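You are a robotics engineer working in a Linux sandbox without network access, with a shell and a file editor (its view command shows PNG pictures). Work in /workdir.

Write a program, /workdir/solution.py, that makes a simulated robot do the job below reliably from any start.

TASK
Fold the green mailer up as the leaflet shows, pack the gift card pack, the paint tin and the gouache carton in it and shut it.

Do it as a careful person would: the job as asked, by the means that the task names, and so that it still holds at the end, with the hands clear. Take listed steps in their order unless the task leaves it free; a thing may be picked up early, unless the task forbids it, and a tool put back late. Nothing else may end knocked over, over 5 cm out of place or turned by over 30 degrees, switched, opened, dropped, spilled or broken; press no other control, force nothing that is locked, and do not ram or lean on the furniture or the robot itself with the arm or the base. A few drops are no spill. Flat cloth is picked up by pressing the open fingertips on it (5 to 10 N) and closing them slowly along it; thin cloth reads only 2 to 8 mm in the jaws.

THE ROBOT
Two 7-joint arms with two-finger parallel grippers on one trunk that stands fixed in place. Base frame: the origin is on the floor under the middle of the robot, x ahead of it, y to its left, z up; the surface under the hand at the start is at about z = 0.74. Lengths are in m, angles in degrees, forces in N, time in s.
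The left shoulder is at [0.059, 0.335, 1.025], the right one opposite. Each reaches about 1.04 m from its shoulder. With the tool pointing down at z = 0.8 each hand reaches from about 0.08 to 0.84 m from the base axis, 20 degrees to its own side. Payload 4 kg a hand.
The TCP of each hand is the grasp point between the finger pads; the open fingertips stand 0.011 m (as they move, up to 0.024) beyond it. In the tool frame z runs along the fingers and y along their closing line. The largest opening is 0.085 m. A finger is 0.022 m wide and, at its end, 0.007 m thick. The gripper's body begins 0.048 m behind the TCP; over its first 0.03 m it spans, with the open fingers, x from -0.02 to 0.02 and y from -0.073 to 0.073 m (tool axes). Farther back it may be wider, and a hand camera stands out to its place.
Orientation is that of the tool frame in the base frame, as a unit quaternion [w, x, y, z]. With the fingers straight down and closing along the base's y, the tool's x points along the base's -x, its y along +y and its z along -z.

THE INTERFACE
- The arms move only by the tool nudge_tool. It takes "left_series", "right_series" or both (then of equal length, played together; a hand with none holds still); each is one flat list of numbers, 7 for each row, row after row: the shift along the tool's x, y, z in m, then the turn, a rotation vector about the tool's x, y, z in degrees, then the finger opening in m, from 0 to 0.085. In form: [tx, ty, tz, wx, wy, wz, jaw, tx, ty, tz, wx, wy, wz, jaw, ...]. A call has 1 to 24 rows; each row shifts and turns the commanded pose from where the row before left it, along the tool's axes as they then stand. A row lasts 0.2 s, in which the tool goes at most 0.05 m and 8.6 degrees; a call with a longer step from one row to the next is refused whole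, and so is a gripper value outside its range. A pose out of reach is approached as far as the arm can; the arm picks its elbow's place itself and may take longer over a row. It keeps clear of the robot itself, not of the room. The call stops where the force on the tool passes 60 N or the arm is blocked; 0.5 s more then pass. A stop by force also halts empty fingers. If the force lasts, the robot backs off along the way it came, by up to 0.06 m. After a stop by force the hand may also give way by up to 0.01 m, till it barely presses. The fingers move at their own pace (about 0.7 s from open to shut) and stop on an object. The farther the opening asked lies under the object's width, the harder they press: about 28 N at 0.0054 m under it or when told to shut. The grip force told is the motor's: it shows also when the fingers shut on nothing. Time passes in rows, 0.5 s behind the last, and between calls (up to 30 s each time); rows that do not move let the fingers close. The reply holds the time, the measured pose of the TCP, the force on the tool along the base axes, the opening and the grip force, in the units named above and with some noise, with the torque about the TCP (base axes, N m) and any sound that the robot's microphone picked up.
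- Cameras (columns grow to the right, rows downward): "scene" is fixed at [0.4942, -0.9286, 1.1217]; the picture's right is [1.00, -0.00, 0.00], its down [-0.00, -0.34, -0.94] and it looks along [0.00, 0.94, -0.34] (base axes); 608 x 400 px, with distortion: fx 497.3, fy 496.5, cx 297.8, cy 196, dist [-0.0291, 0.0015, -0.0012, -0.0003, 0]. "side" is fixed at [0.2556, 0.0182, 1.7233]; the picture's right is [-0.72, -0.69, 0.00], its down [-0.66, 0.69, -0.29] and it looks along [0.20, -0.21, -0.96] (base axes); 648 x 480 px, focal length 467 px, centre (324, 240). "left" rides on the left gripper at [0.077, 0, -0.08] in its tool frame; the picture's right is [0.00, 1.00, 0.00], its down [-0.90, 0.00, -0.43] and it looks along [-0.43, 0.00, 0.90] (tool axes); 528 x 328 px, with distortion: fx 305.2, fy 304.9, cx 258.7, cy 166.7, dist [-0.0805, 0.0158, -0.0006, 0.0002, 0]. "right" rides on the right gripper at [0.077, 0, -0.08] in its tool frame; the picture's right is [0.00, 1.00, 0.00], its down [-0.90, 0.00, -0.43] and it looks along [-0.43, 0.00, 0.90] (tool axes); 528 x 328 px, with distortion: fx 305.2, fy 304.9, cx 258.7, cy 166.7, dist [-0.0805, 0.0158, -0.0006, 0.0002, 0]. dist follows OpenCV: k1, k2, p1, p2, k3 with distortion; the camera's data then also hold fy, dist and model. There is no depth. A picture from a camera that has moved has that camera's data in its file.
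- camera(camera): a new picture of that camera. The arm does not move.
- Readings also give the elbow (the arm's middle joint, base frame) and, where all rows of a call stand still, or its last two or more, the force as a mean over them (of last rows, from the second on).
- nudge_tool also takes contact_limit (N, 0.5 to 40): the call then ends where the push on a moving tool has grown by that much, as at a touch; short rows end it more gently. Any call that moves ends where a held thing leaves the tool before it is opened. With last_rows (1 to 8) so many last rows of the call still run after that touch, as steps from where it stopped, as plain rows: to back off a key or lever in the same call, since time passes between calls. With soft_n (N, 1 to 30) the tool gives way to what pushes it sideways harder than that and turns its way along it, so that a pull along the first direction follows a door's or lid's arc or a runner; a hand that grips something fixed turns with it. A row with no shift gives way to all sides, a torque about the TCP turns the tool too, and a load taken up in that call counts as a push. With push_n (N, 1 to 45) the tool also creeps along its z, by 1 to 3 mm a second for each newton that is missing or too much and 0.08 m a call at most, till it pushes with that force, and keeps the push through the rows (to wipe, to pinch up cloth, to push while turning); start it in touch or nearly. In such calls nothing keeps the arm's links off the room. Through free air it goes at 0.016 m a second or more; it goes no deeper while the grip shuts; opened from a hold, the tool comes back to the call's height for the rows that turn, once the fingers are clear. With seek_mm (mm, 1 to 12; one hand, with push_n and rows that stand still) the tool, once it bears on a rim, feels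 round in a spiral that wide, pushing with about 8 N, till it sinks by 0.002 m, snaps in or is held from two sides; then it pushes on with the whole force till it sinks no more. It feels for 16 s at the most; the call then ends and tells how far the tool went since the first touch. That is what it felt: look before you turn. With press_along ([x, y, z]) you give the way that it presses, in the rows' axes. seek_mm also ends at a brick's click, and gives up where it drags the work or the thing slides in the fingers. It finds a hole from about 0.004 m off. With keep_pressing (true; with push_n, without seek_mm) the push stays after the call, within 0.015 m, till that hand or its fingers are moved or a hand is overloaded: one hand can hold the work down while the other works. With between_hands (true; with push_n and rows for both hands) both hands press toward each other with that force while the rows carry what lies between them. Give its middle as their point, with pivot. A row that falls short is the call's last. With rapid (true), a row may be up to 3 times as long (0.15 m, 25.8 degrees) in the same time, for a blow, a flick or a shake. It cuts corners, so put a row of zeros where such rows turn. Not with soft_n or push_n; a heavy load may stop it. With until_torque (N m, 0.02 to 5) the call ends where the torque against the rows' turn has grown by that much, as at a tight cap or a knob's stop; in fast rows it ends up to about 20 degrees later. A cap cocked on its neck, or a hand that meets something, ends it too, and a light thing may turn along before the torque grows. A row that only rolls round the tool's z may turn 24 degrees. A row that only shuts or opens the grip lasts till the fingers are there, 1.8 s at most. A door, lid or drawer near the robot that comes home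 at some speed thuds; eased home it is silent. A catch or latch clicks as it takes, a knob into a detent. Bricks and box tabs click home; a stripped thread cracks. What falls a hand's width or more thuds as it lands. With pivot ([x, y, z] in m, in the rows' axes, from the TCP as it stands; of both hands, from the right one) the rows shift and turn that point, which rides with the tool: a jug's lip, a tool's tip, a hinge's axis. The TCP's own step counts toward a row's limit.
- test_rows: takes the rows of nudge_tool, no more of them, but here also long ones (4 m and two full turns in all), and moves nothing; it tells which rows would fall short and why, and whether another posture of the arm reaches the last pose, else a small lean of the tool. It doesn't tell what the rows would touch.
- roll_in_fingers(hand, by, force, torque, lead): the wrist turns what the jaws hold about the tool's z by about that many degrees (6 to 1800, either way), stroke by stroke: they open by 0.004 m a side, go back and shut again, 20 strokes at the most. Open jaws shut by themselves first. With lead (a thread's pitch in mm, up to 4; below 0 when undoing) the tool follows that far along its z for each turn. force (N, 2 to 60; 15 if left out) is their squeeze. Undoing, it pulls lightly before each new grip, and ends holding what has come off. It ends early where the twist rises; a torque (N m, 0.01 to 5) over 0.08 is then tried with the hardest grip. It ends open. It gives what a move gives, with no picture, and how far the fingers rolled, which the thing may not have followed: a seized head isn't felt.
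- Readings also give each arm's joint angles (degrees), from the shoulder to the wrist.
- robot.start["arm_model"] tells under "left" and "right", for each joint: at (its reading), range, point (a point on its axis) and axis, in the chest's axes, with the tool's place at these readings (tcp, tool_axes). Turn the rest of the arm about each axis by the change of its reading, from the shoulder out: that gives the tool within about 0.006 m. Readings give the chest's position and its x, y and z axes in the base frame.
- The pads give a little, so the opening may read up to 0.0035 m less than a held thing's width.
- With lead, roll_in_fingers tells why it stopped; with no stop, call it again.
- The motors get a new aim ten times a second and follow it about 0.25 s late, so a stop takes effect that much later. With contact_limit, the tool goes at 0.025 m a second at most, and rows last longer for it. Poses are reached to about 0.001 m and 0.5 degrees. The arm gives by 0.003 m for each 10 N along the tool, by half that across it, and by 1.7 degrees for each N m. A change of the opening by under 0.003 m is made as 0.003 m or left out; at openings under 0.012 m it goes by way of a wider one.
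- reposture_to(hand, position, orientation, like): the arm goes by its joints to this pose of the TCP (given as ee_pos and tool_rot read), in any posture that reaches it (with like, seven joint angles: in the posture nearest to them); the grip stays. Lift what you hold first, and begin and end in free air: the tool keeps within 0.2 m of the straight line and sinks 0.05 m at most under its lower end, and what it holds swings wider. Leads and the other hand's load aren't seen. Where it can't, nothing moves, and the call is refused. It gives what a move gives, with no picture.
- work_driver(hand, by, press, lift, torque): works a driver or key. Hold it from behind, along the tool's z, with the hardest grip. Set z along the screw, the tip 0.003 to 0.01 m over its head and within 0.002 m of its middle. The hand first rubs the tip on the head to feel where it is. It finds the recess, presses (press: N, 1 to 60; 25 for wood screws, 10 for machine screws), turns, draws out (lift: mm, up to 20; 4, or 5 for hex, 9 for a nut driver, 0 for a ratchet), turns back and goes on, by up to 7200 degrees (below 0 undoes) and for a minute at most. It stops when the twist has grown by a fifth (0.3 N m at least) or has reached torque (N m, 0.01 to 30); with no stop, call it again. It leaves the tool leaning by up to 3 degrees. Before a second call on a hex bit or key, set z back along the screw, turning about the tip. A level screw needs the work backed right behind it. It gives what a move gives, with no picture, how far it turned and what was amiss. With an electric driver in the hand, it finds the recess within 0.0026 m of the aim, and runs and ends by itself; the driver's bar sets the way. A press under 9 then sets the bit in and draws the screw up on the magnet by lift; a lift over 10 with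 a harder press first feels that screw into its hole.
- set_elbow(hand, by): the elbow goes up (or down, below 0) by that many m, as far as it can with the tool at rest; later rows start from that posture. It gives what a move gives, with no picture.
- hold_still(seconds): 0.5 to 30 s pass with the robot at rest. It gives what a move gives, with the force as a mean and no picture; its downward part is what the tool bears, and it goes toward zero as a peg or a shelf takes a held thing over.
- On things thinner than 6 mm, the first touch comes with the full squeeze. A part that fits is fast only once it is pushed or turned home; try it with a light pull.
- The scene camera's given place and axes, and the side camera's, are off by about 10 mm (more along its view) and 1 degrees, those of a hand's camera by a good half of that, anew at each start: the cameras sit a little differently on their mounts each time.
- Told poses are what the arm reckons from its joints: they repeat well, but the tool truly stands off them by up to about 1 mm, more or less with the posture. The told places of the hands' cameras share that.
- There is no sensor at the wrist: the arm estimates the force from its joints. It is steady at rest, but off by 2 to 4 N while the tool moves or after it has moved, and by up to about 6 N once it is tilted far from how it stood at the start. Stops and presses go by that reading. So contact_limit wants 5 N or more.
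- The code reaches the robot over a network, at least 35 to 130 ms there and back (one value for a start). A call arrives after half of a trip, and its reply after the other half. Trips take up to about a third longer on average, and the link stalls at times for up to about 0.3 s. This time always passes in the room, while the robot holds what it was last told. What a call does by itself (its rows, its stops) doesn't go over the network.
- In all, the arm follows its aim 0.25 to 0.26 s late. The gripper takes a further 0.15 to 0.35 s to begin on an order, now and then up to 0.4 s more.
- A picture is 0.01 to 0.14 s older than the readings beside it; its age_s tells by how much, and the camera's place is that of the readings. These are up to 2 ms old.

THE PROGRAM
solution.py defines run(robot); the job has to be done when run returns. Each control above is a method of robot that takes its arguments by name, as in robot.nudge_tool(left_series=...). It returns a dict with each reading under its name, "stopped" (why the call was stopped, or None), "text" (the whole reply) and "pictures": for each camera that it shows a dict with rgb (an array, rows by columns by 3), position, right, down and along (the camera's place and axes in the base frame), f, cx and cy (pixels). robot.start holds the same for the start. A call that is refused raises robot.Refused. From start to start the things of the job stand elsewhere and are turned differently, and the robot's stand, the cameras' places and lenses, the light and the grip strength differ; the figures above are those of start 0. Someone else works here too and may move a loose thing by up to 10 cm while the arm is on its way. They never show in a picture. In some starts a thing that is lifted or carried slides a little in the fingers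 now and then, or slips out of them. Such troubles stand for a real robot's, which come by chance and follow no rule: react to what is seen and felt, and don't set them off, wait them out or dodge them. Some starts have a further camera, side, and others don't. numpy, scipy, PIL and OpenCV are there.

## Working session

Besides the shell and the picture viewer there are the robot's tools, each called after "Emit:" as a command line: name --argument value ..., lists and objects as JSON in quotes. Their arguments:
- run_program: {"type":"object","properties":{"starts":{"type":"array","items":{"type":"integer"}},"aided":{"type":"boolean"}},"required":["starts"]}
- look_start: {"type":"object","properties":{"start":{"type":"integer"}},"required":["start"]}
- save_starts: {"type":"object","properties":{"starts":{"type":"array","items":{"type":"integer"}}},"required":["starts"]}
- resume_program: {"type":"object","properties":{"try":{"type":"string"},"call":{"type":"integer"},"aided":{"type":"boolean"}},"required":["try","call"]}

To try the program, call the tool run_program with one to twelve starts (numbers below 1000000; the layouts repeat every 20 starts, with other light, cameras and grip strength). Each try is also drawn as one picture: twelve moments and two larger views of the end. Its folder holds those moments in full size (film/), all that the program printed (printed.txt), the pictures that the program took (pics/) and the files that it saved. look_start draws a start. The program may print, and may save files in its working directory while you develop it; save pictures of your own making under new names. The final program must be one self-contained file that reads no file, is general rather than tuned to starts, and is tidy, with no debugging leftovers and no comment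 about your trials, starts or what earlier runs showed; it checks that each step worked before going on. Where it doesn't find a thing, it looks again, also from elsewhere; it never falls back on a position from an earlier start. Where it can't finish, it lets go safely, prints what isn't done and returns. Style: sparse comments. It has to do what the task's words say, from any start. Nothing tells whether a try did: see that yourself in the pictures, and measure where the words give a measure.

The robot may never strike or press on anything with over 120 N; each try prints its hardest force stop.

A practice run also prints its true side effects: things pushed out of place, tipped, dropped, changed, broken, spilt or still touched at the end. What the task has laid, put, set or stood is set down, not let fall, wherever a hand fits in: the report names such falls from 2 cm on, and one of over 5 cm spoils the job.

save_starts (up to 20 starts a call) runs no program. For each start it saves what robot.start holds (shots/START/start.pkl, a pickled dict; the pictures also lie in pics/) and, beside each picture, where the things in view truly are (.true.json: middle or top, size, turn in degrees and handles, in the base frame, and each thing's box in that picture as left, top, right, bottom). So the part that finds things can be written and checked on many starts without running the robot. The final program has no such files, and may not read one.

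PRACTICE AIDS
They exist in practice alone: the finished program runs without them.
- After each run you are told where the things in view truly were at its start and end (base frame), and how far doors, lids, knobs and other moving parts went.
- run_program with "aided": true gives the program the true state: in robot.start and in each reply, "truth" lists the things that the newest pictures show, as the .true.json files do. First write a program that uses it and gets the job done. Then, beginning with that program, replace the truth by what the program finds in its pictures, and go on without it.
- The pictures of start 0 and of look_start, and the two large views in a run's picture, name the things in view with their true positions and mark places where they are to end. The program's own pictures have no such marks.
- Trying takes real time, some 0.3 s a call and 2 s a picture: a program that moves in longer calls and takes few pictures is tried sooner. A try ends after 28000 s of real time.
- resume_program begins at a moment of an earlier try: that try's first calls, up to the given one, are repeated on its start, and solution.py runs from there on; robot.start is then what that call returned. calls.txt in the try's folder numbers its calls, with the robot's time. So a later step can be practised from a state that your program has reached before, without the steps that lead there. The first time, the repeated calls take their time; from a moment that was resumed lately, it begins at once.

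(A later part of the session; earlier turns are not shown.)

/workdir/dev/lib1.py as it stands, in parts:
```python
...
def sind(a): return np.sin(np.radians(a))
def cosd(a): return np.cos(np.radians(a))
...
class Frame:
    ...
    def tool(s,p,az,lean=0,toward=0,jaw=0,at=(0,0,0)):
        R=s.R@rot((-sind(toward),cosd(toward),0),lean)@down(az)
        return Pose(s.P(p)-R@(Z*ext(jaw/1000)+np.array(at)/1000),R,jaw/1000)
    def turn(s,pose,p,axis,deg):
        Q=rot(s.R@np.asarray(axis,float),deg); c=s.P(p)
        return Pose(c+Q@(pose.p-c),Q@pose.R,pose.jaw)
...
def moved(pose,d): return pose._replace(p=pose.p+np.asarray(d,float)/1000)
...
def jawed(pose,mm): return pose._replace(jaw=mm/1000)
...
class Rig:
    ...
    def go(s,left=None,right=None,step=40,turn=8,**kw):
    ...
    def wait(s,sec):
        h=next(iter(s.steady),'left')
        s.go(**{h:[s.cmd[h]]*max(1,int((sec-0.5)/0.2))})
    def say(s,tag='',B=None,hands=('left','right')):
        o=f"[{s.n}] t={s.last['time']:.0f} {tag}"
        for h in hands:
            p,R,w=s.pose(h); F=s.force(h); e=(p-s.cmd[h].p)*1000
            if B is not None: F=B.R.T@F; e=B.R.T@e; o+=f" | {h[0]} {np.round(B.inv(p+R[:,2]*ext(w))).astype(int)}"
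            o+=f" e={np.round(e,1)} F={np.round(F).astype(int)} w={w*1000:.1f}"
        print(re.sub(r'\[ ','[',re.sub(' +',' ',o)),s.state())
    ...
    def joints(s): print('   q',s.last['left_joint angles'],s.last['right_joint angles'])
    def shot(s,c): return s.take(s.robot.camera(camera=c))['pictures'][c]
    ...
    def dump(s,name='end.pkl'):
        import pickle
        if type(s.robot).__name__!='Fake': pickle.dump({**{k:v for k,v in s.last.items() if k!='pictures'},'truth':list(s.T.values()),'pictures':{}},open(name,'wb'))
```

View /workdir/v/leaf_a.png

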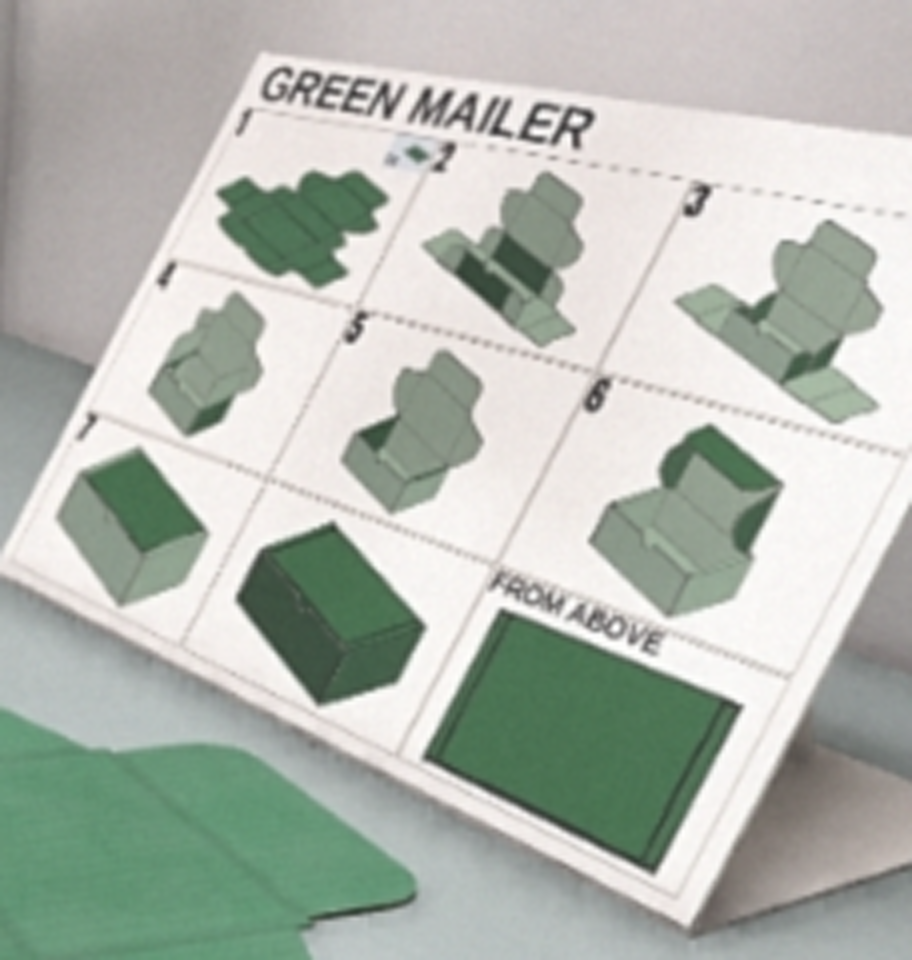

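```bash
cd /workdir && for d in runs/00[2-9]* runs/01[0-1]*; do echo "=== $d"; awk '/^def run/{f=1} f' $d/solution.py | head -40 | cut -c1-170; echo "--- out"; cut -c1-200 $d/printed.txt | head -24; done 2>&1 | head -330
```

```text
=== runs/002_start4
def run(robot):
    g=Rig(robot)
    T={t['name']:t for t in robot.start['truth']} if isinstance(robot.start['truth'],list) else robot.start['truth']
    print(list(T.keys()))
    D=frame([0,0,-1],[0,1,0])
    t=time.time()
    g.go(left=(np.array([0.45,0.3,1.05]),D,0.085),right=(np.array([0.53,-0.19,1.12]),rot([0,1,0],25.4)@D,0.085)); g.say()
    print(time.time()-t, g.last.keys(), g.last.get('pictures',{}).keys()); print(g.last['text'])
    t=time.time()
    r=robot.camera(camera='right'); print(time.time()-t, r.keys(), r['text'])
    for x,y in [(0.40,-0.17),(0.45,-0.30),(0.45,-0.06),(0.62,-0.2)]:
        R=rot([0,1,0],25.4)@D
        g.go(right=(np.array([x,y,0.96])-R@np.array([0.077,0,-0.08]),R,0.085)); g.say(); g.shot('right')
    R=rot([0,1,0],-25)@D
    g.go(right=(np.array([0.62,-0.15,1.02]),R,0.085)); g.say(); g.shot('right')
    g.go(right=(np.array([0.40,-0.2,1.0]),D,0.0)); g.say()
    g.go(right=(np.array([0.40,-0.45,0.78]),D,0.0)); g.say()
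    g.go(right=(np.array([0.40,-0.45,0.74]),D,0.0),contact_limit=6); g.say(); print(g.last['text'])
    for i in range(3):
        g.go(right=g.cmd['right']); g.say(); print(g.pose('right')[0])
    for i in range(3):
        g.go(right=(g.cmd['right'][0]-[0,0,0.001],D,0)); g.say(); print(g.pose('right')[0])
    for i in range(2):
        g.go(right=g.cmd['right']); g.say(); print(g.pose('right')[0])
    g.go(right=(np.array([0.40,-0.45,0.78]),D,0.085)); g.say()
    g.go(right=(np.array([0.40,-0.45,0.74]),D,0.085),contact_limit=6); g.say(); print(g.last['text'])
    g.go(right=(np.array([0.40,-0.45,0.85]),D,0.085)); g.say()
--- out
['green mailer', 'gift card pack', 'green mailer inside', 'paint tin', 'gouache carton', 'green mailer back wall', 'green mailer left back ear', 'goods tray', 'green mailer left outer wall', 'green ma
[1] t=1.9  | l err=[-0.3  0.4  0.1] 0.0d F=[ 0.9 -1.8 -0.1] w=85.1 | r err=[ -1.6   9.  -22.4] 6.2d F=[-1.2  1.5 -0.1] w=85.1
1.5273761749267578 dict_keys(['stopped', 'text', 'time', 'left_ee_pos', 'left_tool_rot', 'left_contact_force', 'left_ft_torque', 'left_grip_width', 'left_grip_force', 'left_joint angles', 'left_elbow'
time: 1.9
left_ee_pos: [0.4497, 0.3004, 1.0501]
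left_tool_rot: [0.0, 0.0, 1.0, 0.0]
left_contact_force: [0.9, -1.8, -0.1]
left_ft_torque: [0.25, 0.18, -0.08]
left_grip_width: 0.0851
left_grip_force: 0.0
left_joint angles: [-34.9, 18.8, -53.0, 91.1, 15.3, 77.7, 160.0]
left_elbow: [0.163, 0.4111, 1.425]
right_ee_pos: [0.5284, -0.181, 1.0976]
right_tool_rot: [-0.167, 0.0, 0.986, -0.001]
right_contact_force: [-1.2, 1.5, -0.1]
right_ft_torque: [-0.23, -0.17, 0.0]
right_grip_width: 0.0851
right_grip_force: 0.0
right_joint angles: [10.1, 42.3, -13.7, 38.9, 2.5, 117.6, 159.1]
right_elbow: [0.339, -0.2858, 1.3369]
right hand out of reach, approached as far as the arm can: row 4 (row 4: joint 6 at its end (1 is at the shoulder); short by 0.024 m and 6.0 degrees)
left joints allow a turn about the tool's z of: [60.0, -350.0]
right joints allow a turn about the tool's z of: [340.0, -20.0]
chest position: [0.0, 0.0002, 1.0248]
=== runs/003_start4
def run(robot):
    g=Rig(robot); B=g.box()
    # look at the right gripper with the left camera
    RL=rot(X,-40)@down(180+90+180)
    g.go(left=(np.array([0.45,0.25,1.0]),down(270),0.085),right=(np.array([0.45,-0.2,0.9]),down(180),0.0)); g.say()
    g.go(left=(np.array([0.45,0.25,1.0]),down(360),0.085)); g.say()
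    g.go(left=(np.array([0.45,0.25,1.0]),down(450),0.085)); g.say()
    g.go(left=(np.array([0.45,0.05,0.90]),rot(X,-64.6)@down(450),0.085)); g.say()
    g.shot('left')
    g.go(right=(np.array([0.45,-0.2,0.9]),down(90),0.0)); g.say(); g.shot('left')
    g.shift('right',(0,0,0),w=85); g.shot('left')
    g.go(left=(np.array([0.45,0.1,0.95]),down(450),0.0),right=B.tip((40,-135,40),down(-90))); g.say()
    g.go(left=B.tip((-100,0,25),down(180))); g.say('',B)
    g.press('left',4); g.say('held',B)
    g.go(right=B.tip((40,-135,10),down(-90))); g.press('right',-0.5); g.say('table',B)
    g.shift('right',B.R@[0,15,0],contact_limit=5,step=0.002); g.say('edge',B)
    g.shift('right',B.R@[0,1,0]); g.say('edge+1',B)
    p0=B.inv(g.cmd['right'][0]+g.cmd['right'][1][:,2]*ext(0))
    for a in (4,8,14,20,30):
        g.go(right=B.tip(p0+[0,63*(1-cosd(a)),63*sind(a)],down(-90))); g.say(f'a={a}',B); g.angles()
    g.shot('scene'); g.angles(); g.shot('right'); g.angles()
--- out
[1] t=3.0  e=[0.1 0.3 0.7] 0.3d F=[ 0.5 -0.8  0.4] w=85.1 e=[-0.6 -0.7 -0.5] 0.3d F=[-0.3  0.9 -0.2] w=0.0
[2] t=5.9  e=[0.3 0.9 0.8] 0.5d F=[ 0.  -0.6  0.6] w=85.1 e=[-0.3 -0.2 -0.1] 0.3d F=[-0.1  0.9 -0.3] w=0.0
[3] t=8.9  e=[0.3 0.7 0. ] 0.2d F=[ 0.4 -0.5  1. ] w=85.1 e=[-0.4 -0.2  0. ] 0.3d F=[ 0.4 -0.1  0. ] w=0.0
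[4] t=11.5  e=[0.2 0.4 0.8] 0.2d F=[ 2.6 -3.  -3.8] w=85.1 e=[-0.3 -0.4 -0.1] 0.3d F=[-0.3 -1.7  0.7] w=0.0
[6] t=14.5  e=[0.2 0.4 0.8] 0.0d F=[ 2.9 -2.8 -3.5] w=85.1 e=[-0.3 -0.1 -0.3] 0.2d F=[ 0.8  0.6 -1.1] w=0.0
[10] t=19.1  e=[0.4 0.8 1. ] 0.2d F=[ 0.7 -0.4  0.1] w=0.0 e=[-0.4 -0.8 -0. ] 0.3d F=[ 0.2 -1.9  1. ] w=0.0
[11] t=21.8  | l tip=[-100.5    0.    25.8] e=[-0.5  0.1  0.8] 0.3d F=[1.5 0.3 0.2] w=0.0 | r tip=[  40.  -135.4   40.3] e=[-0.1 -0.4  0.3] 0.2d F=[-0.8  0.6 -0.6] w=0.0
[13] t=24.5 held | l tip=[-100.5    0.6    2.2] e=[0.3 0.3 3.9] 0.0d F=[-0.3 -1.5  6.7] w=0.0 | r tip=[  40.  -135.5   40.3] e=[-0.1 -0.5  0.3] 0.2d F=[-0.7  0.3 -0.3] w=0.0
[16] t=27.3 table | l tip=[-100.5    0.6    2.3] e=[0.3 0.3 4. ] 0.2d F=[ 1.2 -0.   0.3] w=0.0 | r tip=[  40.2 -135.5   -0.2] e=[-0.2  0.1 -0.5] 0.1d F=[-0.7 -0.4  1.3] w=0.0
[17] t=29.5 edge | l tip=[-100.5    0.6    2.4] e=[0.3 0.3 4.1] 0.2d F=[1.1 0.2 0.4] w=0.0 | r tip=[  39.6 -119.7    0.1] e=[-0.7  1.  -0.2] 0.1d F=[0.4 0.4 1.7] w=0.0
[18] t=30.2 edge+1 | l tip=[-100.4    0.7    2.4] e=[0.3 0.5 4.1] 0.2d F=[1.1 0.2 0.2] w=0.0 | r tip=[  40.2 -118.7   -0. ] e=[-0.2  0.9 -0.3] 0.1d F=[ 0.7 -0.3  1.5] w=0.0
[19] t=31.0 a=4 | l tip=[-100.5    0.6    2.4] e=[0.3 0.3 4.1] 0.2d F=[1.2 0.1 0.2] w=0.0 | r tip=[  40.  -118.7    5. ] e=[-0.3  0.7  0.3] 0.4d F=[-0.2  0.7 -0.3] w=0.0
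      [0.461, -0.181, 0.742] -96.0 0 {}
[20] t=31.7 a=8 | l tip=[-100.5    0.6    2.4] e=[0.3 0.3 4.1] 0.2d F=[1.1 0.1 0.4] w=0.0 | r tip=[  41.  -118.1    9.2] e=[0.7 0.9 0.1] 0.3d F=[-0.3  0.1  0.6] w=0.0
      [0.461, -0.181, 0.742] -96.0 0 {}
[21] t=32.5 a=14 | l tip=[-100.5    0.6    2.4] e=[0.3 0.3 4.1] 0.2d F=[ 1.  -0.2  0.3] w=0.0 | r tip=[  40.3 -117.    15.2] e=[-0.   0.7 -0.3] 0.3d F=[0.5 0.4 0.3] w=0.0
      [0.461, -0.181, 0.742] -96.0 0 {}
[22] t=33.2 a=20 | l tip=[-100.5    0.6    2.4] e=[0.3 0.3 4.1] 0.2d F=[ 1.  -0.2  0.4] w=0.0 | r tip=[  40.4 -115.2   22. ] e=[0.1 0.5 0.2] 0.3d F=[-0.2 -0.5  0.3] w=0.0
      [0.461, -0.181, 0.742] -96.0 0 {}
[23] t=34.0 a=30 | l tip=[-100.5    0.6    2.4] e=[0.3 0.3 4.1] 0.2d F=[ 1.1 -0.   0.2] w=0.0 | r tip=[  39.7 -110.3   31.6] e=[-0.6  0.8 -0.2] 0.4d F=[ 0.9 -0.6  0.2] w=0.0
      [0.461, -0.181, 0.742] -96.0 0 {}
      [0.461, -0.181, 0.742] -96.0 0 {}
      [0.461, -0.181, 0.742] -96.0 0 {}
=== runs/004_start4
def run(robot):
    g=Rig(robot); B=g.box()
    g.go(left=B.tip((-120,0,120),down(270)),right=B.tip((40,-135,40),down(-90))); g.say()
    g.go(left=B.tip((-120,0,20),down(270))); g.say('',B)
    g.press('left',7); g.say('held',B)
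    g.go(right=B.tip((40,-135,10),down(-90))); g.say('',B); g.press('right',-0.5); g.say('table',B)
    g.shift('right',B.R@[0,15,0],contact_limit=5,step=0.002); g.say('edge',B)
    g.shift('right',B.R@[0,1,0]); g.say('edge+1',B)
    p0=g.tipof('right',B)
    for a in (4,8,14,20,30):
        g.go(right=B.tip(p0+[0,63*(1-cosd(a)),63*sind(a)],down(-90))); g.say(f'a={a}',B); g.angles()
    g.shot('scene'); g.angles(); g.shot('right'); g.angles()
    for v in (-100,-85,-65,-50,-35):
        g.go(right=B.tip((40,v,32),down(-90)),step=0.01); g.say(f'v={v}',B); g.angles()
        g.go(right=B.tip((40,-135,32),down(-90)),step=0.02); g.say(f'back',B); g.angles()
    robot.hold_still(seconds=10); g.shot('right'); g.angles()
--- out
[1] t=3.1  e=[0.2 0.7 1.2] 0.3d F=[-0.4 -0.1  0.2] w=0.0 e=[ 0.8 -0.1  0.1] 0.4d F=[ 0.7 -0.8  0.2] w=0.0
[2] t=5.0  | l tip=[-121.5   -0.3   20.7] e=[-1.4 -0.3  0.7] 0.3d F=[1.8 0.2 0.3] w=0.0 | r tip=[  40.2 -134.4   40. ] e=[ 0.1  0.7 -0. ] 0.4d F=[ 1.2  1.1 -0.1] w=0.0
[4] t=7.5 held | l tip=[-120.5    0.2    2. ] e=[0.2 0.1 6.8] 0.3d F=[-2.5 -2.4 12. ] w=0.0 | r tip=[  40.1 -134.6   40.1] e=[0.  0.5 0.1] 0.4d F=[ 0.8  0.2 -0.2] w=0.0
[5] t=8.2  | l tip=[-120.6    0.2    2. ] e=[0.2 0.1 6.8] 0.2d F=[-2.5 -2.3 12.1] w=0.0 | r tip=[  40.6 -135.4    9.6] e=[ 0.5 -0.3 -0.4] 0.4d F=[0.  0.6 2.4] w=0.0
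[7] t=11.1 table | l tip=[-119.9    0.1    2.3] e=[0.9 0.  7.1] 0.1d F=[-0.8  1.3  3.1] w=0.0 | r tip=[  40.9 -134.7   -0.1] e=[ 0.3  0.8 -0.2] 0.0d F=[-0.  -1.4  0.6] w=0.0
[8] t=13.3 edge | l tip=[-119.4    0.3    2.3] e=[1.4 0.3 7.1] 0.2d F=[-0.4  2.   3.3] w=0.0 | r tip=[  40.3 -119.1   -0. ] e=[-0.4  1.5 -0.1] 0.1d F=[ 1.  -1.7  2.5] w=0.0
[9] t=14.0 edge+1 | l tip=[-119.4    0.3    2.3] e=[1.4 0.3 7.1] 0.2d F=[-0.3  2.   3.3] w=0.0 | r tip=[  40.6 -118.5    0.2] e=[-0.1  1.2  0.1] 0.1d F=[ 0.9 -1.5  0.4] w=0.0
[10] t=14.8 a=4 | l tip=[-119.4    0.2    2.3] e=[1.4 0.2 7.1] 0.2d F=[-0.2  2.   3.4] w=0.0 | r tip=[  40.3 -118.1    4.5] e=[-0.4  1.4  0. ] 0.3d F=[-0.3  1.1  1.1] w=0.0
      [0.461, -0.181, 0.742] -95.0 0 {}
[11] t=15.5 a=8 | l tip=[-119.4    0.2    2.3] e=[1.4 0.2 7.1] 0.2d F=[-0.2  2.   3.4] w=0.0 | r tip=[  40.6 -117.8    9.1] e=[-0.1  1.3  0.2] 0.3d F=[-1.1 -0.2  0.9] w=0.0
      [0.461, -0.181, 0.742] -95.0 0 {}
[12] t=16.3 a=14 | l tip=[-119.4    0.2    2.3] e=[1.4 0.2 7.1] 0.2d F=[-0.1  1.9  3.3] w=0.0 | r tip=[  40.4 -116.6   15.3] e=[-0.3  1.2 -0. ] 0.4d F=[-0.1  1.2 -1. ] w=0.0
      [0.461, -0.181, 0.741] -95.0 0 {}
[13] t=17.0 a=20 | l tip=[-119.4    0.2    2.3] e=[1.4 0.2 7.1] 0.2d F=[-0.2  2.   3.5] w=0.0 | r tip=[  40.7 -114.5   21.9] e=[-0.   1.3  0.3] 0.4d F=[-1.4  1.1  0.3] w=0.0
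      [0.461, -0.181, 0.741] -95.0 0 {}
[14] t=17.8 a=30 | l tip=[-119.4    0.2    2.3] e=[1.4 0.2 7.1] 0.2d F=[-0.1  2.   3.4] w=0.0 | r tip=[  40.2 -110.6   31.3] e=[-0.6  0.6 -0.3] 0.4d F=[ 0.  -0.9  0.2] w=0.0
      [0.461, -0.181, 0.741] -95.0 0 {}
      [0.461, -0.181, 0.741] -95.0 0 {}
      [0.461, -0.181, 0.741] -95.0 0 {}
[17] t=18.8 v=-100 | l tip=[-119.4    0.2    2.3] e=[1.4 0.2 7.1] 0.2d F=[-0.2  1.9  3.6] w=0.0 | r tip=[ 39.8 -98.5  31.8] e=[-0.3  1.7 -0.2] 0.5d F=[ 0.2 -1.3 -0.1] w=0.0
      [0.461, -0.181, 0.741] -95.0 0 {}
[18] t=19.8 back | l tip=[-119.4    0.1    2.3] e=[1.4 0.1 7.1] 0.2d F=[-0.2  1.8  4.1] w=0.0 | r tip=[  40.1 -134.3   32.4] e=[0.2 0.7 0.4] 0.2d F=[-0.8  0.7  1.1] w=0.0
      [0.461, -0.181, 0.741] -95.0 0 {}
[19] t=21.3 v=-85 | l tip=[-119.4    0.1    2.3] e=[1.4 0.1 7.1] 0.2d F=[0.1 1.7 3.7] w=0.0 | r tip=[ 39.9 -83.6  32.1] e=[0.  1.5 0.1] 0.4d F=[-0.8  1.4  1.5] w=0.0
=== runs/005_start4
def run(robot):
    g=Rig(robot); B=g.box()
    g.go(left=B.tip((-120,0,120),down(270)),right=B.tip((40,-135,40),down(-90))); g.say()
    g.go(left=B.tip((-120,0,6),down(270))); g.say('',B)
    g.hold('left',20); g.say('held',B); print(g.last['text'].split('chest axes')[1])
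    g.go(right=B.tip((40,-135,10),down(-90))); g.say('',B); g.press('right',-0.5); g.say('table',B)
    g.shift('right',B.R@[0,15,0],contact_limit=5,step=0.002); g.say('edge',B)
    g.shift('right',B.R@[0,1,0]); g.say('edge+1',B)
    p0=g.tipof('right',B)
    for a in (4,8,14,20,30):
        g.go(right=B.tip(p0+[0,63*(1-cosd(a)),63*sind(a)],down(-90))); g.say(f'a={a}',B); g.angles()
    g.shot('scene'); g.angles(); g.shot('right'); g.angles()
    for v in (-100,-85,-65,-50,-35):
        g.go(right=B.tip((40,v,32),down(-90)),step=0.01); g.say(f'v={v}',B); g.angles()
        g.go(right=B.tip((40,-135,32),down(-90)),step=0.02); g.say(f'back',B); g.angles()
    robot.hold_still(seconds=10); g.shot('right'); g.angles()
--- out
[1] t=2.6  e=[-0.3  0.8 -0.1] 0.1d F=[0.  0.4 0.1] w=0.0 e=[-0.2  0.1 -0.4] 0.2d F=[ 0.6 -0.5  1.6] w=0.0
[2] t=3.8  | l tip=[-120.2   -0.1    6.4] e=[-0.2 -0.1  0.4] 0.2d F=[1.  0.1 0.5] w=0.0 | r tip=[  39.7 -135.    39.8] e=[-0.3  0.  -0.2] 0.2d F=[0.8 0.4 1.3] w=0.0
[3] t=5.5 held | l tip=[-120.     0.2    1.9] e=[0. 0. 0.] 0.0d F=[-3.4 -5.6 19.9] w=0.0 | r tip=[  39.7 -135.2   39.9] e=[-0.4 -0.2 -0.1] 0.2d F=[0.8 0.4 1.3] w=0.0
: [[1.0, 0.0, 0.0004], [0.0, 1.0, -0.0002], [-0.0004, 0.0002, 1.0]]
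[4] t=6.2  | l tip=[-120.     0.2    1.9] e=[0. 0. 0.] 0.0d F=[-3.4 -5.5 19.8] w=0.0 | r tip=[  40.2 -135.9    9.7] e=[ 0.1 -0.8 -0.3] 0.3d F=[-2.4 -1.1  2.2] w=0.0
[6] t=8.3 table | l tip=[-119.9    0.2    1.9] e=[0.1 0.  0. ] 0.0d F=[-3.4 -5.5 19.9] w=0.0 | r tip=[  40.1 -134.7   -0.2] e=[-0.7  1.3 -0.5] 0.0d F=[ 0.8 -1.2 -0.1] w=0.0
[7] t=10.5 edge | l tip=[-118.6    2.3    2. ] e=[1.2 2.  0.1] 0.5d F=[-1.5 -1.5 19.2] w=0.0 | r tip=[  41.8 -122.    -0.1] e=[ 0.9 -0.8 -0.4] 0.4d F=[ 2.3 -3.1  0.6] w=0.0
[8] t=11.2 edge+1 | l tip=[-118.4    2.5    2. ] e=[1.4 2.2 0.1] 0.5d F=[-1.1 -1.1 19.1] w=0.0 | r tip=[  41.1 -121.2   -0. ] e=[ 0.3 -1.  -0.3] 0.4d F=[ 2.2 -3.8  0.5] w=0.0
[9] t=12.0 a=4 | l tip=[-118.3    2.8    1.9] e=[1.6 2.4 0. ] 0.6d F=[-1.  -0.8 19. ] w=0.0 | r tip=[  41.5 -120.     3.7] e=[ 0.6 -0.2 -1. ] 0.1d F=[-0.1 -3.6  0.7] w=0.0
      [0.46, -0.183, 0.742] -96.0 1 {'fw': 1.9, 'lbe': 0.6, 'low': 0.6}
[10] t=12.7 a=8 | l tip=[-118.1    2.9    2. ] e=[1.7 2.6 0.1] 0.7d F=[-0.6 -0.4 18.4] w=0.0 | r tip=[  41.2 -119.1    8.3] e=[ 0.4  0.3 -0.8] 0.1d F=[ 1.  -2.2 -1.9] w=0.0
      [0.46, -0.183, 0.743] -96.0 1 {'fw': 2.8, 'lbe': 1.4, 'lfe': 1.3, 'llw': 1.3, 'low': 1.2}
[11] t=13.5 a=14 | l tip=[-117.7    3.     1.9] e=[2.1 2.6 0. ] 0.6d F=[-0.6 -0.5 18.7] w=0.0 | r tip=[  40.7 -116.8   15.6] e=[0.  1.2 0.1] 0.4d F=[-0.5  1.   0.5] w=0.0
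      [0.46, -0.183, 0.742] -96.0 0 {'fw': 1.0, 'lbe': 1.4, 'lfe': 1.3, 'llw': 1.3}
[12] t=14.2 a=20 | l tip=[-117.7    3.     1.9] e=[2.1 2.6 0. ] 0.6d F=[-0.5 -0.4 18.5] w=0.0 | r tip=[  40.9 -114.6   22.3] e=[0.1 1.5 0.5] 0.3d F=[-1.5 -0.2  0.1] w=0.0
      [0.46, -0.183, 0.742] -96.0 0 {'fw': 1.0, 'lbe': 1.4, 'lfe': 1.3, 'llw': 1.3}
[13] t=15.0 a=30 | l tip=[-117.7    3.     1.9] e=[2.1 2.6 0. ] 0.6d F=[-0.7 -0.6 18.9] w=0.0 | r tip=[  40.6 -110.2   32.2] e=[-0.1  1.2  0.4] 0.4d F=[-1.5  1.3 -0.1] w=0.0
      [0.46, -0.183, 0.742] -96.0 0 {'fw': 1.0, 'lbe': 1.4, 'lfe': 1.3, 'llw': 1.3}
      [0.46, -0.183, 0.742] -96.0 0 {'fw': 1.0, 'lbe': 1.4, 'lfe': 1.3, 'llw': 1.3}
      [0.46, -0.183, 0.742] -96.0 0 {'fw': 1.0, 'lbe': 1.4, 'lfe': 1.3, 'llw': 1.3}
[16] t=16.0 v=-100 | l tip=[-117.7    3.     1.9] e=[2.1 2.6 0. ] 0.6d F=[-0.6 -0.5 18.9] w=0.0 | r tip=[ 40.1 -98.9  32.1] e=[0.2 1.  0.1] 0.3d F=[ 1.  -1.2 -0.3] w=0.0
      [0.46, -0.183, 0.742] -96.0 0 {'fw': 1.0, 'lbe': 1.4, 'lfe': 1.3, 'llw': 1.3}
[17] t=17.0 back | l tip=[-117.7    3.     1.8] e=[ 2.1  2.6 -0.1] 0.6d F=[-0.9 -0.4 20.3] w=0.0 | r tip=[  40.4 -133.6   32.3] e=[0.4 1.2 0.3] 0.4d F=[-1.5  1.3  0.7] w=0.0
      [0.46, -0.183, 0.742] -96.0 0 {'fw': 1.0, 'lbe': 1.4, 'lfe': 1.3, 'llw': 1.3}
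=== runs/006_start4
def run(robot):
    g=Rig(robot); B=g.box()
    H=rot(X,-25)@down(90+360)
    g.go(left=B.tip((-150,0,200),down(270),70),right=B.tip((30,-135,40),down(-90))); g.say()
    g.go(left=B.tip((-150,0,200),down(360),70)); g.say()
    g.go(left=B.tip((-100,0,100),down(450),70)); g.say()
    g.go(left=B.tip((10,0,12),H,70)); g.say('',B)
    g.hold('left',20); g.say('held',B)
    g.go(right=B.tip((30,-135,10),down(-90))); g.say('',B); g.press('right',-0.5); g.say('table',B)
    g.shift('right',B.R@[0,15,0],contact_limit=5,step=0.002); g.say('edge',B)
    g.shift('right',B.R@[0,1,0]); g.say('edge+1',B)
    p0=g.tipof('right',B)
    for a in (4,8,14,20,30):
        g.go(right=B.tip(p0+[0,63*(1-cosd(a)),63*sind(a)],down(-90))); g.say(f'a={a}',B); g.angles()
    g.shot('scene'); g.angles(); g.shot('right'); g.angles()
    for v in (-100,-85,-65,-50,-35):
        g.go(right=B.tip((30,v,25),down(-90)),step=0.01); g.say(f'v={v}',B); g.angles()
        g.go(right=B.tip((30,-135,25),down(-90)),step=0.02); g.angles()
    robot.hold_still(seconds=10); g.shot('right'); g.angles()
--- out
[1] t=2.2  e=[ 0.2  0.5 -0.7] 0.1d F=[1.  0.  0.5] w=70.4 e=[ 0.4 -0.2 -0.1] 0.4d F=[0.3 0.  0.6] w=0.0
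[2] t=5.1  e=[ 0.  -0.2  0.3] 0.3d F=[-0.4 -0.5 -0.2] w=70.4 e=[ 0.3 -0.2 -0.2] 0.4d F=[ 0.2 -0.3  0.1] w=0.0
[3] t=8.1  e=[0.2 0.4 0.5] 0.4d F=[ 0.9 -0.1  0.6] w=70.4 e=[ 0.2 -0.2 -0.1] 0.4d F=[ 0.1 -0.2  0.2] w=0.0
   NOTE 4 ['left hand out of reach, approached as far as the arm can: row 4 (row 4: joint 4 at its end (1 is at the shoulder); short by 0.015 m and 3.0 degrees)']
[4] t=10.1  | l tip=[-2.5 -1.7 21.4] e=[0. 0. 0.] 0.0d F=[ 0.3 -0.2  0.8] w=70.4 | r tip=[  30.2 -134.8   39.8] e=[ 0.1  0.3 -0.2] 0.4d F=[-0.6 -0.1  0.6] w=0.0
[5] t=11.8 held | l tip=[-2.7 -7.1  6. ] e=[0. 0. 0.] 0.0d F=[-0.1  3.6 15. ] w=72.5 | r tip=[  30.1 -135.    39.9] e=[ 0.1  0.1 -0.1] 0.4d F=[-0.6 -0.2  0.7] w=0.0
[6] t=12.6  | l tip=[-2.6 -7.1  5.8] e=[ 0.1 -0.1 -0.3] 0.1d F=[-0.9  4.7 18.1] w=72.9 | r tip=[  30.5 -135.4    9.7] e=[ 0.4 -0.3 -0.3] 0.5d F=[-0.3 -0.9  0.4] w=0.0
[8] t=14.7 table | l tip=[-2.2 -7.2  5.7] e=[ 0.6 -0.3 -0.4] 0.5d F=[-1.2  4.5 19.1] w=72.9 | r tip=[  29.9 -134.8    0.1] e=[ 0.2  0.8 -0.2] 0.0d F=[ 0.5  0.3 -0.5] w=0.0
[9] t=16.4 edge | l tip=[-2.2 -7.2  5.7] e=[ 0.6 -0.3 -0.4] 0.5d F=[-1.1  4.5 19.1] w=72.9 | r tip=[  30.3 -128.5    0.2] e=[0. 0. 0.] 0.0d F=[-0.5 -1.3 -0.2] w=0.0
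[10] t=17.1 edge+1 | l tip=[-2.2 -7.2  5.7] e=[ 0.6 -0.3 -0.4] 0.5d F=[-1.1  4.5 19.1] w=72.9 | r tip=[  30.4 -128.4    0.4] e=[ 0.1 -0.9  0.2] 0.0d F=[-1.5 -3.3 -0.2] w=0.0
[11] t=17.9 a=4 | l tip=[-2.2 -7.2  5.7] e=[ 0.6 -0.3 -0.4] 0.5d F=[-1.1  4.5 18.9] w=72.9 | r tip=[  29.8 -126.4    5.3] e=[-0.4  0.8  0.7] 0.5d F=[-0.9 -0.4  1. ] w=0.0
      [0.453, -0.18, 0.741] -98.0 0 {'fw': 1.3}
[12] t=18.6 a=8 | l tip=[-2.2 -7.2  5.7] e=[ 0.6 -0.3 -0.4] 0.5d F=[-1.1  4.6 18.9] w=72.9 | r tip=[  30.3 -126.9    9.2] e=[ 0.1 -0.2  0.2] 0.5d F=[-0.7  0.2 -1.2] w=0.0
      [0.453, -0.18, 0.741] -98.0 0 {'fw': 1.3}
[13] t=19.4 a=14 | l tip=[-2.2 -7.2  5.7] e=[ 0.6 -0.3 -0.4] 0.5d F=[-1.1  4.5 19.1] w=72.9 | r tip=[  30.4 -125.5   15.7] e=[ 0.2 -0.   0.3] 0.5d F=[ 1.5 -1.  -1.5] w=0.0
      [0.453, -0.18, 0.741] -98.0 0 {'fw': 1.3}
[14] t=20.1 a=20 | l tip=[-2.2 -7.2  5.7] e=[ 0.6 -0.3 -0.4] 0.5d F=[-1.   4.5 19.1] w=72.9 | r tip=[  30.  -123.1   21.7] e=[-0.2  0.4 -0. ] 0.5d F=[ 0.5  0.4 -0.4] w=0.0
      [0.453, -0.18, 0.741] -98.0 0 {'fw': 1.3}
[15] t=20.9 a=30 | l tip=[-2.2 -7.2  5.7] e=[ 0.6 -0.3 -0.4] 0.5d F=[-1.   4.5 19.2] w=72.9 | r tip=[  30.8 -118.4   32. ] e=[0.6 0.5 0.3] 0.5d F=[-1.4 -0.1 -0.3] w=0.0
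      [0.453, -0.18, 0.741] -98.0 0 {'fw': 1.3}
      [0.453, -0.18, 0.741] -98.0 0 {'fw': 1.3}
      [0.453, -0.18, 0.741] -98.0 0 {'fw': 1.3}
[18] t=22.1 v=-100 | l tip=[-2.2 -7.2  5.7] e=[ 0.6 -0.3 -0.4] 0.5d F=[-1.1  4.6 19.1] w=72.9 | r tip=[ 30.1 -99.5  25.4] e=[0.2 0.3 0.4] 0.4d F=[-1.2 -0.4  0.8] w=0.0
      [0.453, -0.18, 0.741] -98.0 0 {'fw': 1.3}
=== runs/007_start4
def run(robot):
    g=Rig(robot); B=Box(0.453,-0.18,-98); g.cmd['right']=g.cmd['right'][:2]+(0,)
    g.shift('right',B.R@[0,3,0]); g.say('edge+3',B)
    p0=g.tipof('right',B)
    for a in (1,2,3,4,6,8,11,14,20,30):
        g.go(right=B.tip(p0+[0,63*(1-cosd(a)),63*sind(a)],down(-90))); g.say(f'a={a}',B,['right'])
    g.shot('scene'); g.angles(); g.shot('right'); g.angles()
    for v in (-100,-85,-65,-50):
        g.go(right=B.tip((30,v,25),down(-90)),step=0.01); g.say(f'v={v}',B,['right'])
        g.go(right=B.tip((30,-135,25),down(-90)),step=0.02); g.angles()
    robot.hold_still(seconds=10); g.shot('right'); g.angles()
--- out
[1] t=17.2 edge+3 | l [-2.2 -7.3  5.7] e=[0. 0. 0.] 0.0d F=[-0.9  4.9 18.3] w=72.9 | r [  30.3 -128.2    0.4] e=[ 0.2 -2.9  0.1] 0.3d F=[-2.6 -6.4  0.9] w=0.0 [0.453, -0.18, 0.741] -98.0 0 
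[2] t=18.0 a=1 | r [  30.3 -128.2    0.8] e=[ 0.1 -2.8 -0.6] 0.3d F=[-2.7 -6.3 -0.1] w=0.0 [0.453, -0.18, 0.741] -98.0 0 
[3] t=18.7 a=2 | r [  30.4 -128.3    1.6] e=[ 0.2 -2.9 -0.9] 0.3d F=[-2.7 -5.7 -0.3] w=0.0 [0.453, -0.18, 0.741] -98.0 0 fw=1.0
[4] t=19.5 a=3 | r [  30.2 -128.4    2.9] e=[ 0.1 -3.1 -0.7] 0.3d F=[ 0.5 -5.4 -1.5] w=0.0 [0.453, -0.18, 0.741] -98.0 0 fw=2.3
[5] t=20.2 a=4 | r [  30.3 -128.4    3.4] e=[ 0.2 -3.1 -1.3] 0.3d F=[ 0.5 -5.2 -1.6] w=0.0 [0.453, -0.18, 0.741] -98.0 0 fw=2.7
[6] t=21.0 a=6 | r [  29.7 -124.5    6.9] e=[-0.4  0.4  0. ] 0.3d F=[-0.8  0.9 -0.8] w=0.0 [0.453, -0.18, 0.741] -98.0 0 fw=1.0
[7] t=21.7 a=8 | r [  30.6 -124.6    9.1] e=[0.4 0.1 0. ] 0.3d F=[-1.2  0.7  1. ] w=0.0 [0.453, -0.18, 0.741] -98.0 0 fw=1.0
[8] t=22.5 a=11 | r [  30.5 -123.7   12.2] e=[ 0.3  0.4 -0.1] 0.3d F=[-0.1  0.4  0.9] w=0.0 [0.453, -0.18, 0.741] -98.0 0 fw=1.0
[9] t=23.2 a=14 | r [  30.6 -123.2   15.6] e=[0.5 0.1 0.1] 0.3d F=[ 0.3 -0.4  0.4] w=0.0 [0.453, -0.18, 0.741] -98.0 0 fw=1.0
[10] t=24.0 a=20 | r [  30.1 -121.8   21.8] e=[-0.  -0.3 -0. ] 0.3d F=[ 0.1  0.4 -0.4] w=0.0 [0.453, -0.18, 0.741] -98.0 0 fw=1.0
[11] t=24.7 a=30 | r [  30.7 -117.5   32.5] e=[ 0.6 -0.7  0.7] 0.3d F=[-0.7  1.1  1.1] w=0.0 [0.453, -0.18, 0.741] -98.0 0 fw=1.0
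       [0.453, -0.18, 0.741] -98.0 0 fw=1.0
       [0.453, -0.18, 0.741] -98.0 0 fw=1.0
[14] t=25.8 v=-100 | r [  30.9 -100.3   24.7] e=[ 1.  -0.4 -0.3] 0.2d F=[-0.3 -0.7 -0.2] w=0.0 [0.453, -0.18, 0.741] -98.0 0 fw=1.0
       [0.453, -0.18, 0.741] -98.0 0 fw=1.0
[16] t=28.3 v=-85 | r [ 30.4 -85.4  25.3] e=[ 0.5 -0.5  0.3] 0.3d F=[0.9 0.9 0.1] w=0.0 [0.453, -0.18, 0.741] -98.0 0 fw=1.0
       [0.453, -0.18, 0.741] -98.0 0 fw=1.0
[18] t=31.4 v=-65 | r [ 30.8 -65.7  25.3] e=[ 0.9 -0.7  0.3] 0.3d F=[-0.6  0.1  1.3] w=0.0 [0.453, -0.18, 0.741] -98.0 0 fw=1.0
       [0.453, -0.18, 0.741] -98.0 0 fw=1.0
[20] t=35.1 v=-50 | r [ 30.7 -50.4  24.7] e=[ 0.8 -0.4 -0.3] 0.3d F=[-1.9 -0.3  0.7] w=0.0 [0.453, -0.18, 0.741] -98.0 0 fw=1.0
       [0.453, -0.18, 0.741] -98.0 0 fw=1.0
       [0.453, -0.18, 0.741] -98.0 0 fw=1.0
=== runs/008_start4
def run(robot):
    g=Rig(robot); B=Box(0.453,-0.18,-98); g.cmd['right']=g.cmd['right'][:2]+(0,)
    g.hold('left',35); g.say('',B)
    g.shift('right',B.R@[0,-10,10])
    trial(g,B,down(-90),0,(-11,0,0),6,'side')
    g.go(right=[B.tip((30,-135,40),down(-90)),B.tip((30,-105,40),down(-90)),B.tip((30,-105,4),down(-90))]); g.angles()
    g.go(right=[B.tip((30,-105,40),down(-90)),B.tip((30,-145,40),down(-90))]);g.angles()
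    trial(g,B,rot(X,4)@down(-180),0,(0,7,0),3,'outer')
    g.go(right=[B.tip((30,-135,40),down(-180)),B.tip((30,-105,40),down(-180)),B.tip((30,-105,4),down(-180))]); g.angles()
    g.go(right=[B.tip((30,-105,40),down(-180)),B.tip((30,-145,40),down(-180))]);g.angles()
    trial(g,B,rot(X,7)@down(-180),50,(0,-25,0),3,'pad')
--- out
[1] t=18.6  | l [-0.9 -8.8  3.8] e=[0. 0. 0.] 0.0d F=[-5.7  2.9 36.2] w=80.0 | r [  30.1 -128.6    0.5] e=[-0.2 -0.2  0.2] 0.1d F=[-0.6 -1.2 -0.2] w=0.0 [0.453, -0.18, 0.741] -98.0 0 
--- side 6
[8] t=25.3 edge | r [  31.3 -127.1    0.3] e=[ 1.  -7.1  0. ] 0.9d F=[ -1.5 -14.4   3.8] w=0.0 [0.454, -0.181, 0.741] -97.0 0 
[9] t=26.2 a=2 | r [  31.1 -127.     0.9] e=[ 0.9 -7.  -1.6] 0.8d F=[ -1.1 -14.1   0.8] w=0.0 [0.454, -0.181, 0.741] -97.0 0 
[10] t=27.2 a=4 | r [  31.5 -125.3    2.9] e=[ 1.3 -5.6 -1.8] 0.5d F=[ -0.5 -10.5   1.8] w=0.0 [0.455, -0.18, 0.742] -97.0 0 fw=1.7
[11] t=28.4 a=6 | r [  30.2 -119.9    7.1] e=[ 0.  -0.6  0.2] 0.4d F=[-0.7 -0.9  0.6] w=0.0 [0.457, -0.18, 0.741] -96.0 0 fw=1.2
[12] t=29.2 a=9 | r [  30.2 -118.9   10.3] e=[ 0.  -0.1  0.1] 0.5d F=[ 1.2 -1.3  0.6] w=0.0 [0.457, -0.18, 0.741] -96.0 0 fw=1.2
[13] t=29.9 a=12 | r [  30.4 -118.5   13.5] e=[ 0.3 -0.3  0.1] 0.4d F=[-0.3  1.1  0.8] w=0.0 [0.457, -0.18, 0.741] -96.0 0 fw=1.2
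       [0.457, -0.18, 0.741] -96.0 0 fw=1.2
       [0.457, -0.18, 0.741] -96.0 0 fw=0.7
       [0.457, -0.18, 0.741] -96.0 0 fw=0.7
--- outer 3
[22] t=40.9 edge | r [  29.6 -119.     0.6] e=[0.2 0.2 0.7] 0.1d F=[ 0.2 -0.8  0.3] w=0.0 [0.457, -0.18, 0.741] -96.0 0 fw=0.7
[23] t=41.7 a=2 | r [  30.  -119.3    3.1] e=[ 0.6 -0.1  1. ] 0.1d F=[0.9 0.7 1.1] w=0.0 [0.457, -0.18, 0.741] -96.0 0 fw=0.7
[24] t=42.4 a=4 | r [  30.4 -118.9    4.3] e=[0.9 0.2 0. ] 0.2d F=[ 0.9 -1.2  1.7] w=0.0 [0.457, -0.18, 0.741] -96.0 0 fw=0.7
[25] t=43.2 a=6 | r [  30.3 -119.     6.5] e=[ 0.9 -0.2  0. ] 0.1d F=[ 0.4  0.1 -0.1] w=0.0 [0.457, -0.18, 0.741] -96.0 0 fw=0.7
[26] t=43.9 a=9 | r [  30.4 -118.4   10.2] e=[0.9 0.  0.4] 0.2d F=[-1.1 -0.3 -0.3] w=0.0 [0.457, -0.18, 0.741] -96.0 0 fw=0.7
[27] t=44.6 a=12 | r [  29.8 -117.4   13.8] e=[0.3 0.5 0.8] 0.1d F=[-0.4  0.5  0.8] w=0.0 [0.457, -0.18, 0.741] -96.0 0 fw=0.7
       [0.457, -0.18, 0.741] -96.0 0 fw=0.7
       [0.457, -0.18, 0.741] -96.0 0 fw=0.7
       [0.457, -0.18, 0.741] -96.0 0 fw=0.7
--- pad 3
[36] t=53.9 edge | r [ 30.6 -87.3   4.2] e=[-0.1  0.7  0.6] 0.2d F=[-1.4 -0.5  0.9] w=49.9 [0.457, -0.18, 0.741] -96.0 0 fw=0.7
[37] t=54.6 a=2 | r [ 30.9 -87.2   6. ] e=[0.3 0.9 0.2] 0.2d F=[-0.9 -1.4  0.4] w=49.9 [0.457, -0.18, 0.741] -96.0 0 fw=0.9
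=== runs/009_start4
def run(robot):
    g=Rig(robot); B=Box(0.453,-0.18,-98); g.cmd['right']=g.cmd['right'][:2]+(0,)
    g.hold('left',35); g.say('',B)
    g.shift('right',B.R@[0,-10,20])
    g.go(right=[B.tip((30,-145,40),down(-180))])
    trial(g,B,rot(X,4)@down(-180),0,(0,7,0),2,'outer')
    trial(g,B,rot(X,8)@down(-180),50,(0,-25,0),2,'pad')
--- out
[1] t=18.6  | l [-0.9 -8.8  3.8] e=[0. 0. 0.] 0.0d F=[-5.7  2.9 36.2] w=80.0 | r [  30.1 -128.6    0.5] e=[-0.2 -0.2  0.2] 0.1d F=[-0.6 -1.2 -0.2] w=0.0 [0.453, -0.18, 0.741] -98.0 0 
--- outer 2
[9] t=28.7 edge | r [  29.6 -121.1    2. ] e=[ 0.2 -0.8  0.5] 0.2d F=[-1.2 -2.6  5. ] w=0.0 [0.453, -0.18, 0.741] -98.0 0 
[10] t=29.5 a=1 | r [  29.6 -120.5    1.9] e=[ 0.1 -0.2 -0.7] 0.3d F=[-1.4 -1.6  2.8] w=0.0 [0.453, -0.18, 0.741] -98.0 0 
[11] t=30.2 a=2 | r [  29.7 -119.6    2.3] e=[ 0.2  0.6 -1.4] 0.4d F=[-0.4  0.9  1.1] w=0.0 [0.453, -0.18, 0.741] -98.0 0 
[12] t=31.0 a=3 | r [  29.7 -120.1    3.8] e=[ 0.2  0.1 -1. ] 0.3d F=[-0.6 -1.5 -0.7] w=0.0 [0.453, -0.18, 0.741] -98.0 0 
[13] t=31.7 a=4 | r [  29.3 -120.4    4.9] e=[-0.2 -0.3 -1. ] 0.3d F=[-0.5 -0.1  0.2] w=0.0 [0.453, -0.18, 0.741] -98.0 0 
[14] t=32.5 a=6 | r [  29.9 -119.7    6.7] e=[ 0.4  0.2 -1.4] 0.3d F=[ 1.   0.7 -0.4] w=0.0 [0.453, -0.18, 0.741] -98.0 0 
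[15] t=33.2 a=9 | r [  30.2 -119.2   10.9] e=[ 0.6  0.3 -0.5] 0.4d F=[-0.5  0.3  0.8] w=0.0 [0.453, -0.18, 0.741] -98.0 0 
[16] t=34.0 a=12 | r [  29.7 -118.9   13.3] e=[ 0.2  0.  -1.3] 0.3d F=[0.8 0.3 0.2] w=0.0 [0.453, -0.18, 0.741] -98.0 0 
       [0.453, -0.18, 0.741] -98.0 0 
--- pad 2
[23] t=41.6 edge | r [ 30.3 -91.7   3.8] e=[ 0.3 -1.8  0.1] 0.4d F=[-4.  -5.2 -0.3] w=50.8 [0.453, -0.18, 0.741] -98.0 0 
[24] t=42.4 a=1 | r [ 30.6 -92.    4.8] e=[ 0.6 -2.   0. ] 0.3d F=[-1.1 -3.3 -0.3] w=50.8 [0.453, -0.18, 0.741] -98.0 0 fw=0.7
[25] t=43.1 a=2 | r [ 30.5 -91.8   5.7] e=[ 0.4 -1.8 -0.2] 0.4d F=[-0.1 -4.1  0.1] w=50.8 [0.453, -0.18, 0.741] -98.0 0 fw=1.3
[26] t=43.9 a=3 | r [ 30.6 -91.9   6.1] e=[ 0.5 -1.9 -0.9] 0.4d F=[ 0.3 -3.8  0.9] w=50.8 [0.453, -0.18, 0.741] -98.0 0 fw=1.9
[27] t=44.6 a=4 | r [ 30.5 -91.8   8.2] e=[ 0.4 -1.9  0.2] 0.4d F=[ 0.2 -1.5 -0.4] w=50.4 [0.453, -0.18, 0.741] -98.0 0 fw=3.6
[28] t=45.4 a=6 | r [ 30.8 -91.3   9.8] e=[ 0.7 -1.7 -0.5] 0.4d F=[ 0.2 -2.3 -0.9] w=50.8 [0.453, -0.18, 0.741] -98.0 0 fw=5.1
[29] t=46.3 a=9 | r [ 30.2 -88.2  14.1] e=[0.1 1.  0.8] 0.4d F=[-1.   0.3 -0.7] w=49.9 [0.453, -0.18, 0.741] -98.0 0 
[30] t=47.2 a=12 | r [ 30.3 -88.1  17.1] e=[0.2 0.5 0.5] 0.4d F=[-0.7  0.5  0.4] w=49.9 [0.453, -0.18, 0.741] -98.0 0 
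       [0.453, -0.18, 0.741] -98.0 0 
```

```bash
cd /workdir && cat runs/021_start4/calls.txt | head -30 | cut -c1-150; cat > dev/e8.py <<'EOF'
HZ=1.35
def touch(B,p,n,az,lean,toward):
    t=B.tool(p,az,lean,toward); n=np.asarray(n,float); m=B.R@n
    return B.tool(np.asarray(p)+n*(HZ+11*abs(t.R[:,0]@m)+7*abs(t.R[:,1]@m)),az,lean,toward)
def run(robot):
    g=Rig(robot); g.cmd['left']=jawed(g.cmd['left'],0); g.cmd['right']=jawed(g.cmd['right'],0); g.steady={'left'}
    B=Frame(0.432,-0.169,-180); l=moved(g.cmd['left'],(0,0,-0.6))
    A=lambda fw,ga=0:B.turn(B.turn(l,(0,-54,HZ),X,97-fw),(0,54,HZ),X,-ga)
    R=lambda z,v=165:B.tool((0,v,z),180,45,90)
    g.go(left=A(80),right=R(120)); g.go(left=A(60),right=R(22)); g.go(right=R(4),step=5); g.say('pinned',B); g.steady={'left','right'}
    way=[(60,0),(55,10),(50,20),(42,32),(35,45),(28,58),(22,70),(16,82),(10,95),(6,105),(5,112)]
    g.go(left=[A(*w) for w in way[:6]]); g.say('58',B)
    g.go(left=[A(*w) for w in way[6:]]); g.say('112',B); g.shot('scene'); g.joints()
    g.wait(3)
    g.go(left=[A(*w) for w in way[:4:-1]]); g.say('back',B)
    g.go(right=[R(30,180),R(90,340)]); g.say('free',B); g.steady={'left'}
    g.go(left=[A(*w) for w in ((35,45),(48,32),(60,20),(75,10),(90,0),(105,0))]); g.say('down',B); g.shot('scene')
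    def K(a,lean,r=48,gap=0):
        n=np.array([0,sind(a),-cosd(a)])
        return touch(B,np.array([0,54+r*cosd(a),HZ+r*sind(a)])+n*gap,n,180,lean,90)
    g.go(right=[B.tool((0,260,45),180,62,90),B.tool((0,150,38),180,62,90)]); g.joints()
    for a,lean,fw in ((55,62,105),(70,58,105),(85,52,105),(100,45,95),(115,38,75),(128,30,58),(138,25,50),(148,22,50)):
        g.go(right=K(a,lean),left=A(fw),step=8,turn=6); g.say(a,B,('right',))
    g.wait(6); g.shot('scene'); g.say('dwelt',B)
    g.go(right=[K(a,lean) for a,lean in ((135,25),(120,35),(100,45),(80,55),(60,62))],step=10); g.say('rest',B); g.shot('scene')
    g.go(right=B.tool((0,260,100),180,55,90),left=A(92)); g.say('end',B); g.dump()
EOF
cat > dev/e0.py <<'EOF'
def run(robot):
    g=Rig(robot); g.shot('side'); g.say(); g.dump()
EOF
cat dev/lib1.py dev/e0.py > solution.py
```

```text
1 5.7 s nudge_tool
2 7.8 s nudge_tool
3 9.0 s nudge_tool
4 10.1 s nudge_tool
5 14.1 s nudge_tool
6 15.2 s nudge_tool
7 16.1 s nudge_tool
8 17.2 s nudge_tool
9 20.6 s nudge_tool
10 21.5 s nudge_tool
11 22.9 s nudge_tool
12 24.0 s nudge_tool
13 25.2 s nudge_tool
14 26.5 s nudge_tool
15 28.1 s nudge_tool
16 29.6 s nudge_tool
17 31.6 s nudge_tool
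18 34.7 s nudge_tool
19 36.0 s nudge_tool
20 37.5 s nudge_tool
21 38.7 s nudge_tool
22 43.8 s nudge_tool
23 46.9 s nudge_tool
24 48.0 s nudge_tool
25 50.8 s nudge_tool
26 50.8 s camera
27 52.6 s nudge_tool
28 53.9 s nudge_tool
29 55.5 s nudge_tool
30 56.6 s nudge_tool
```

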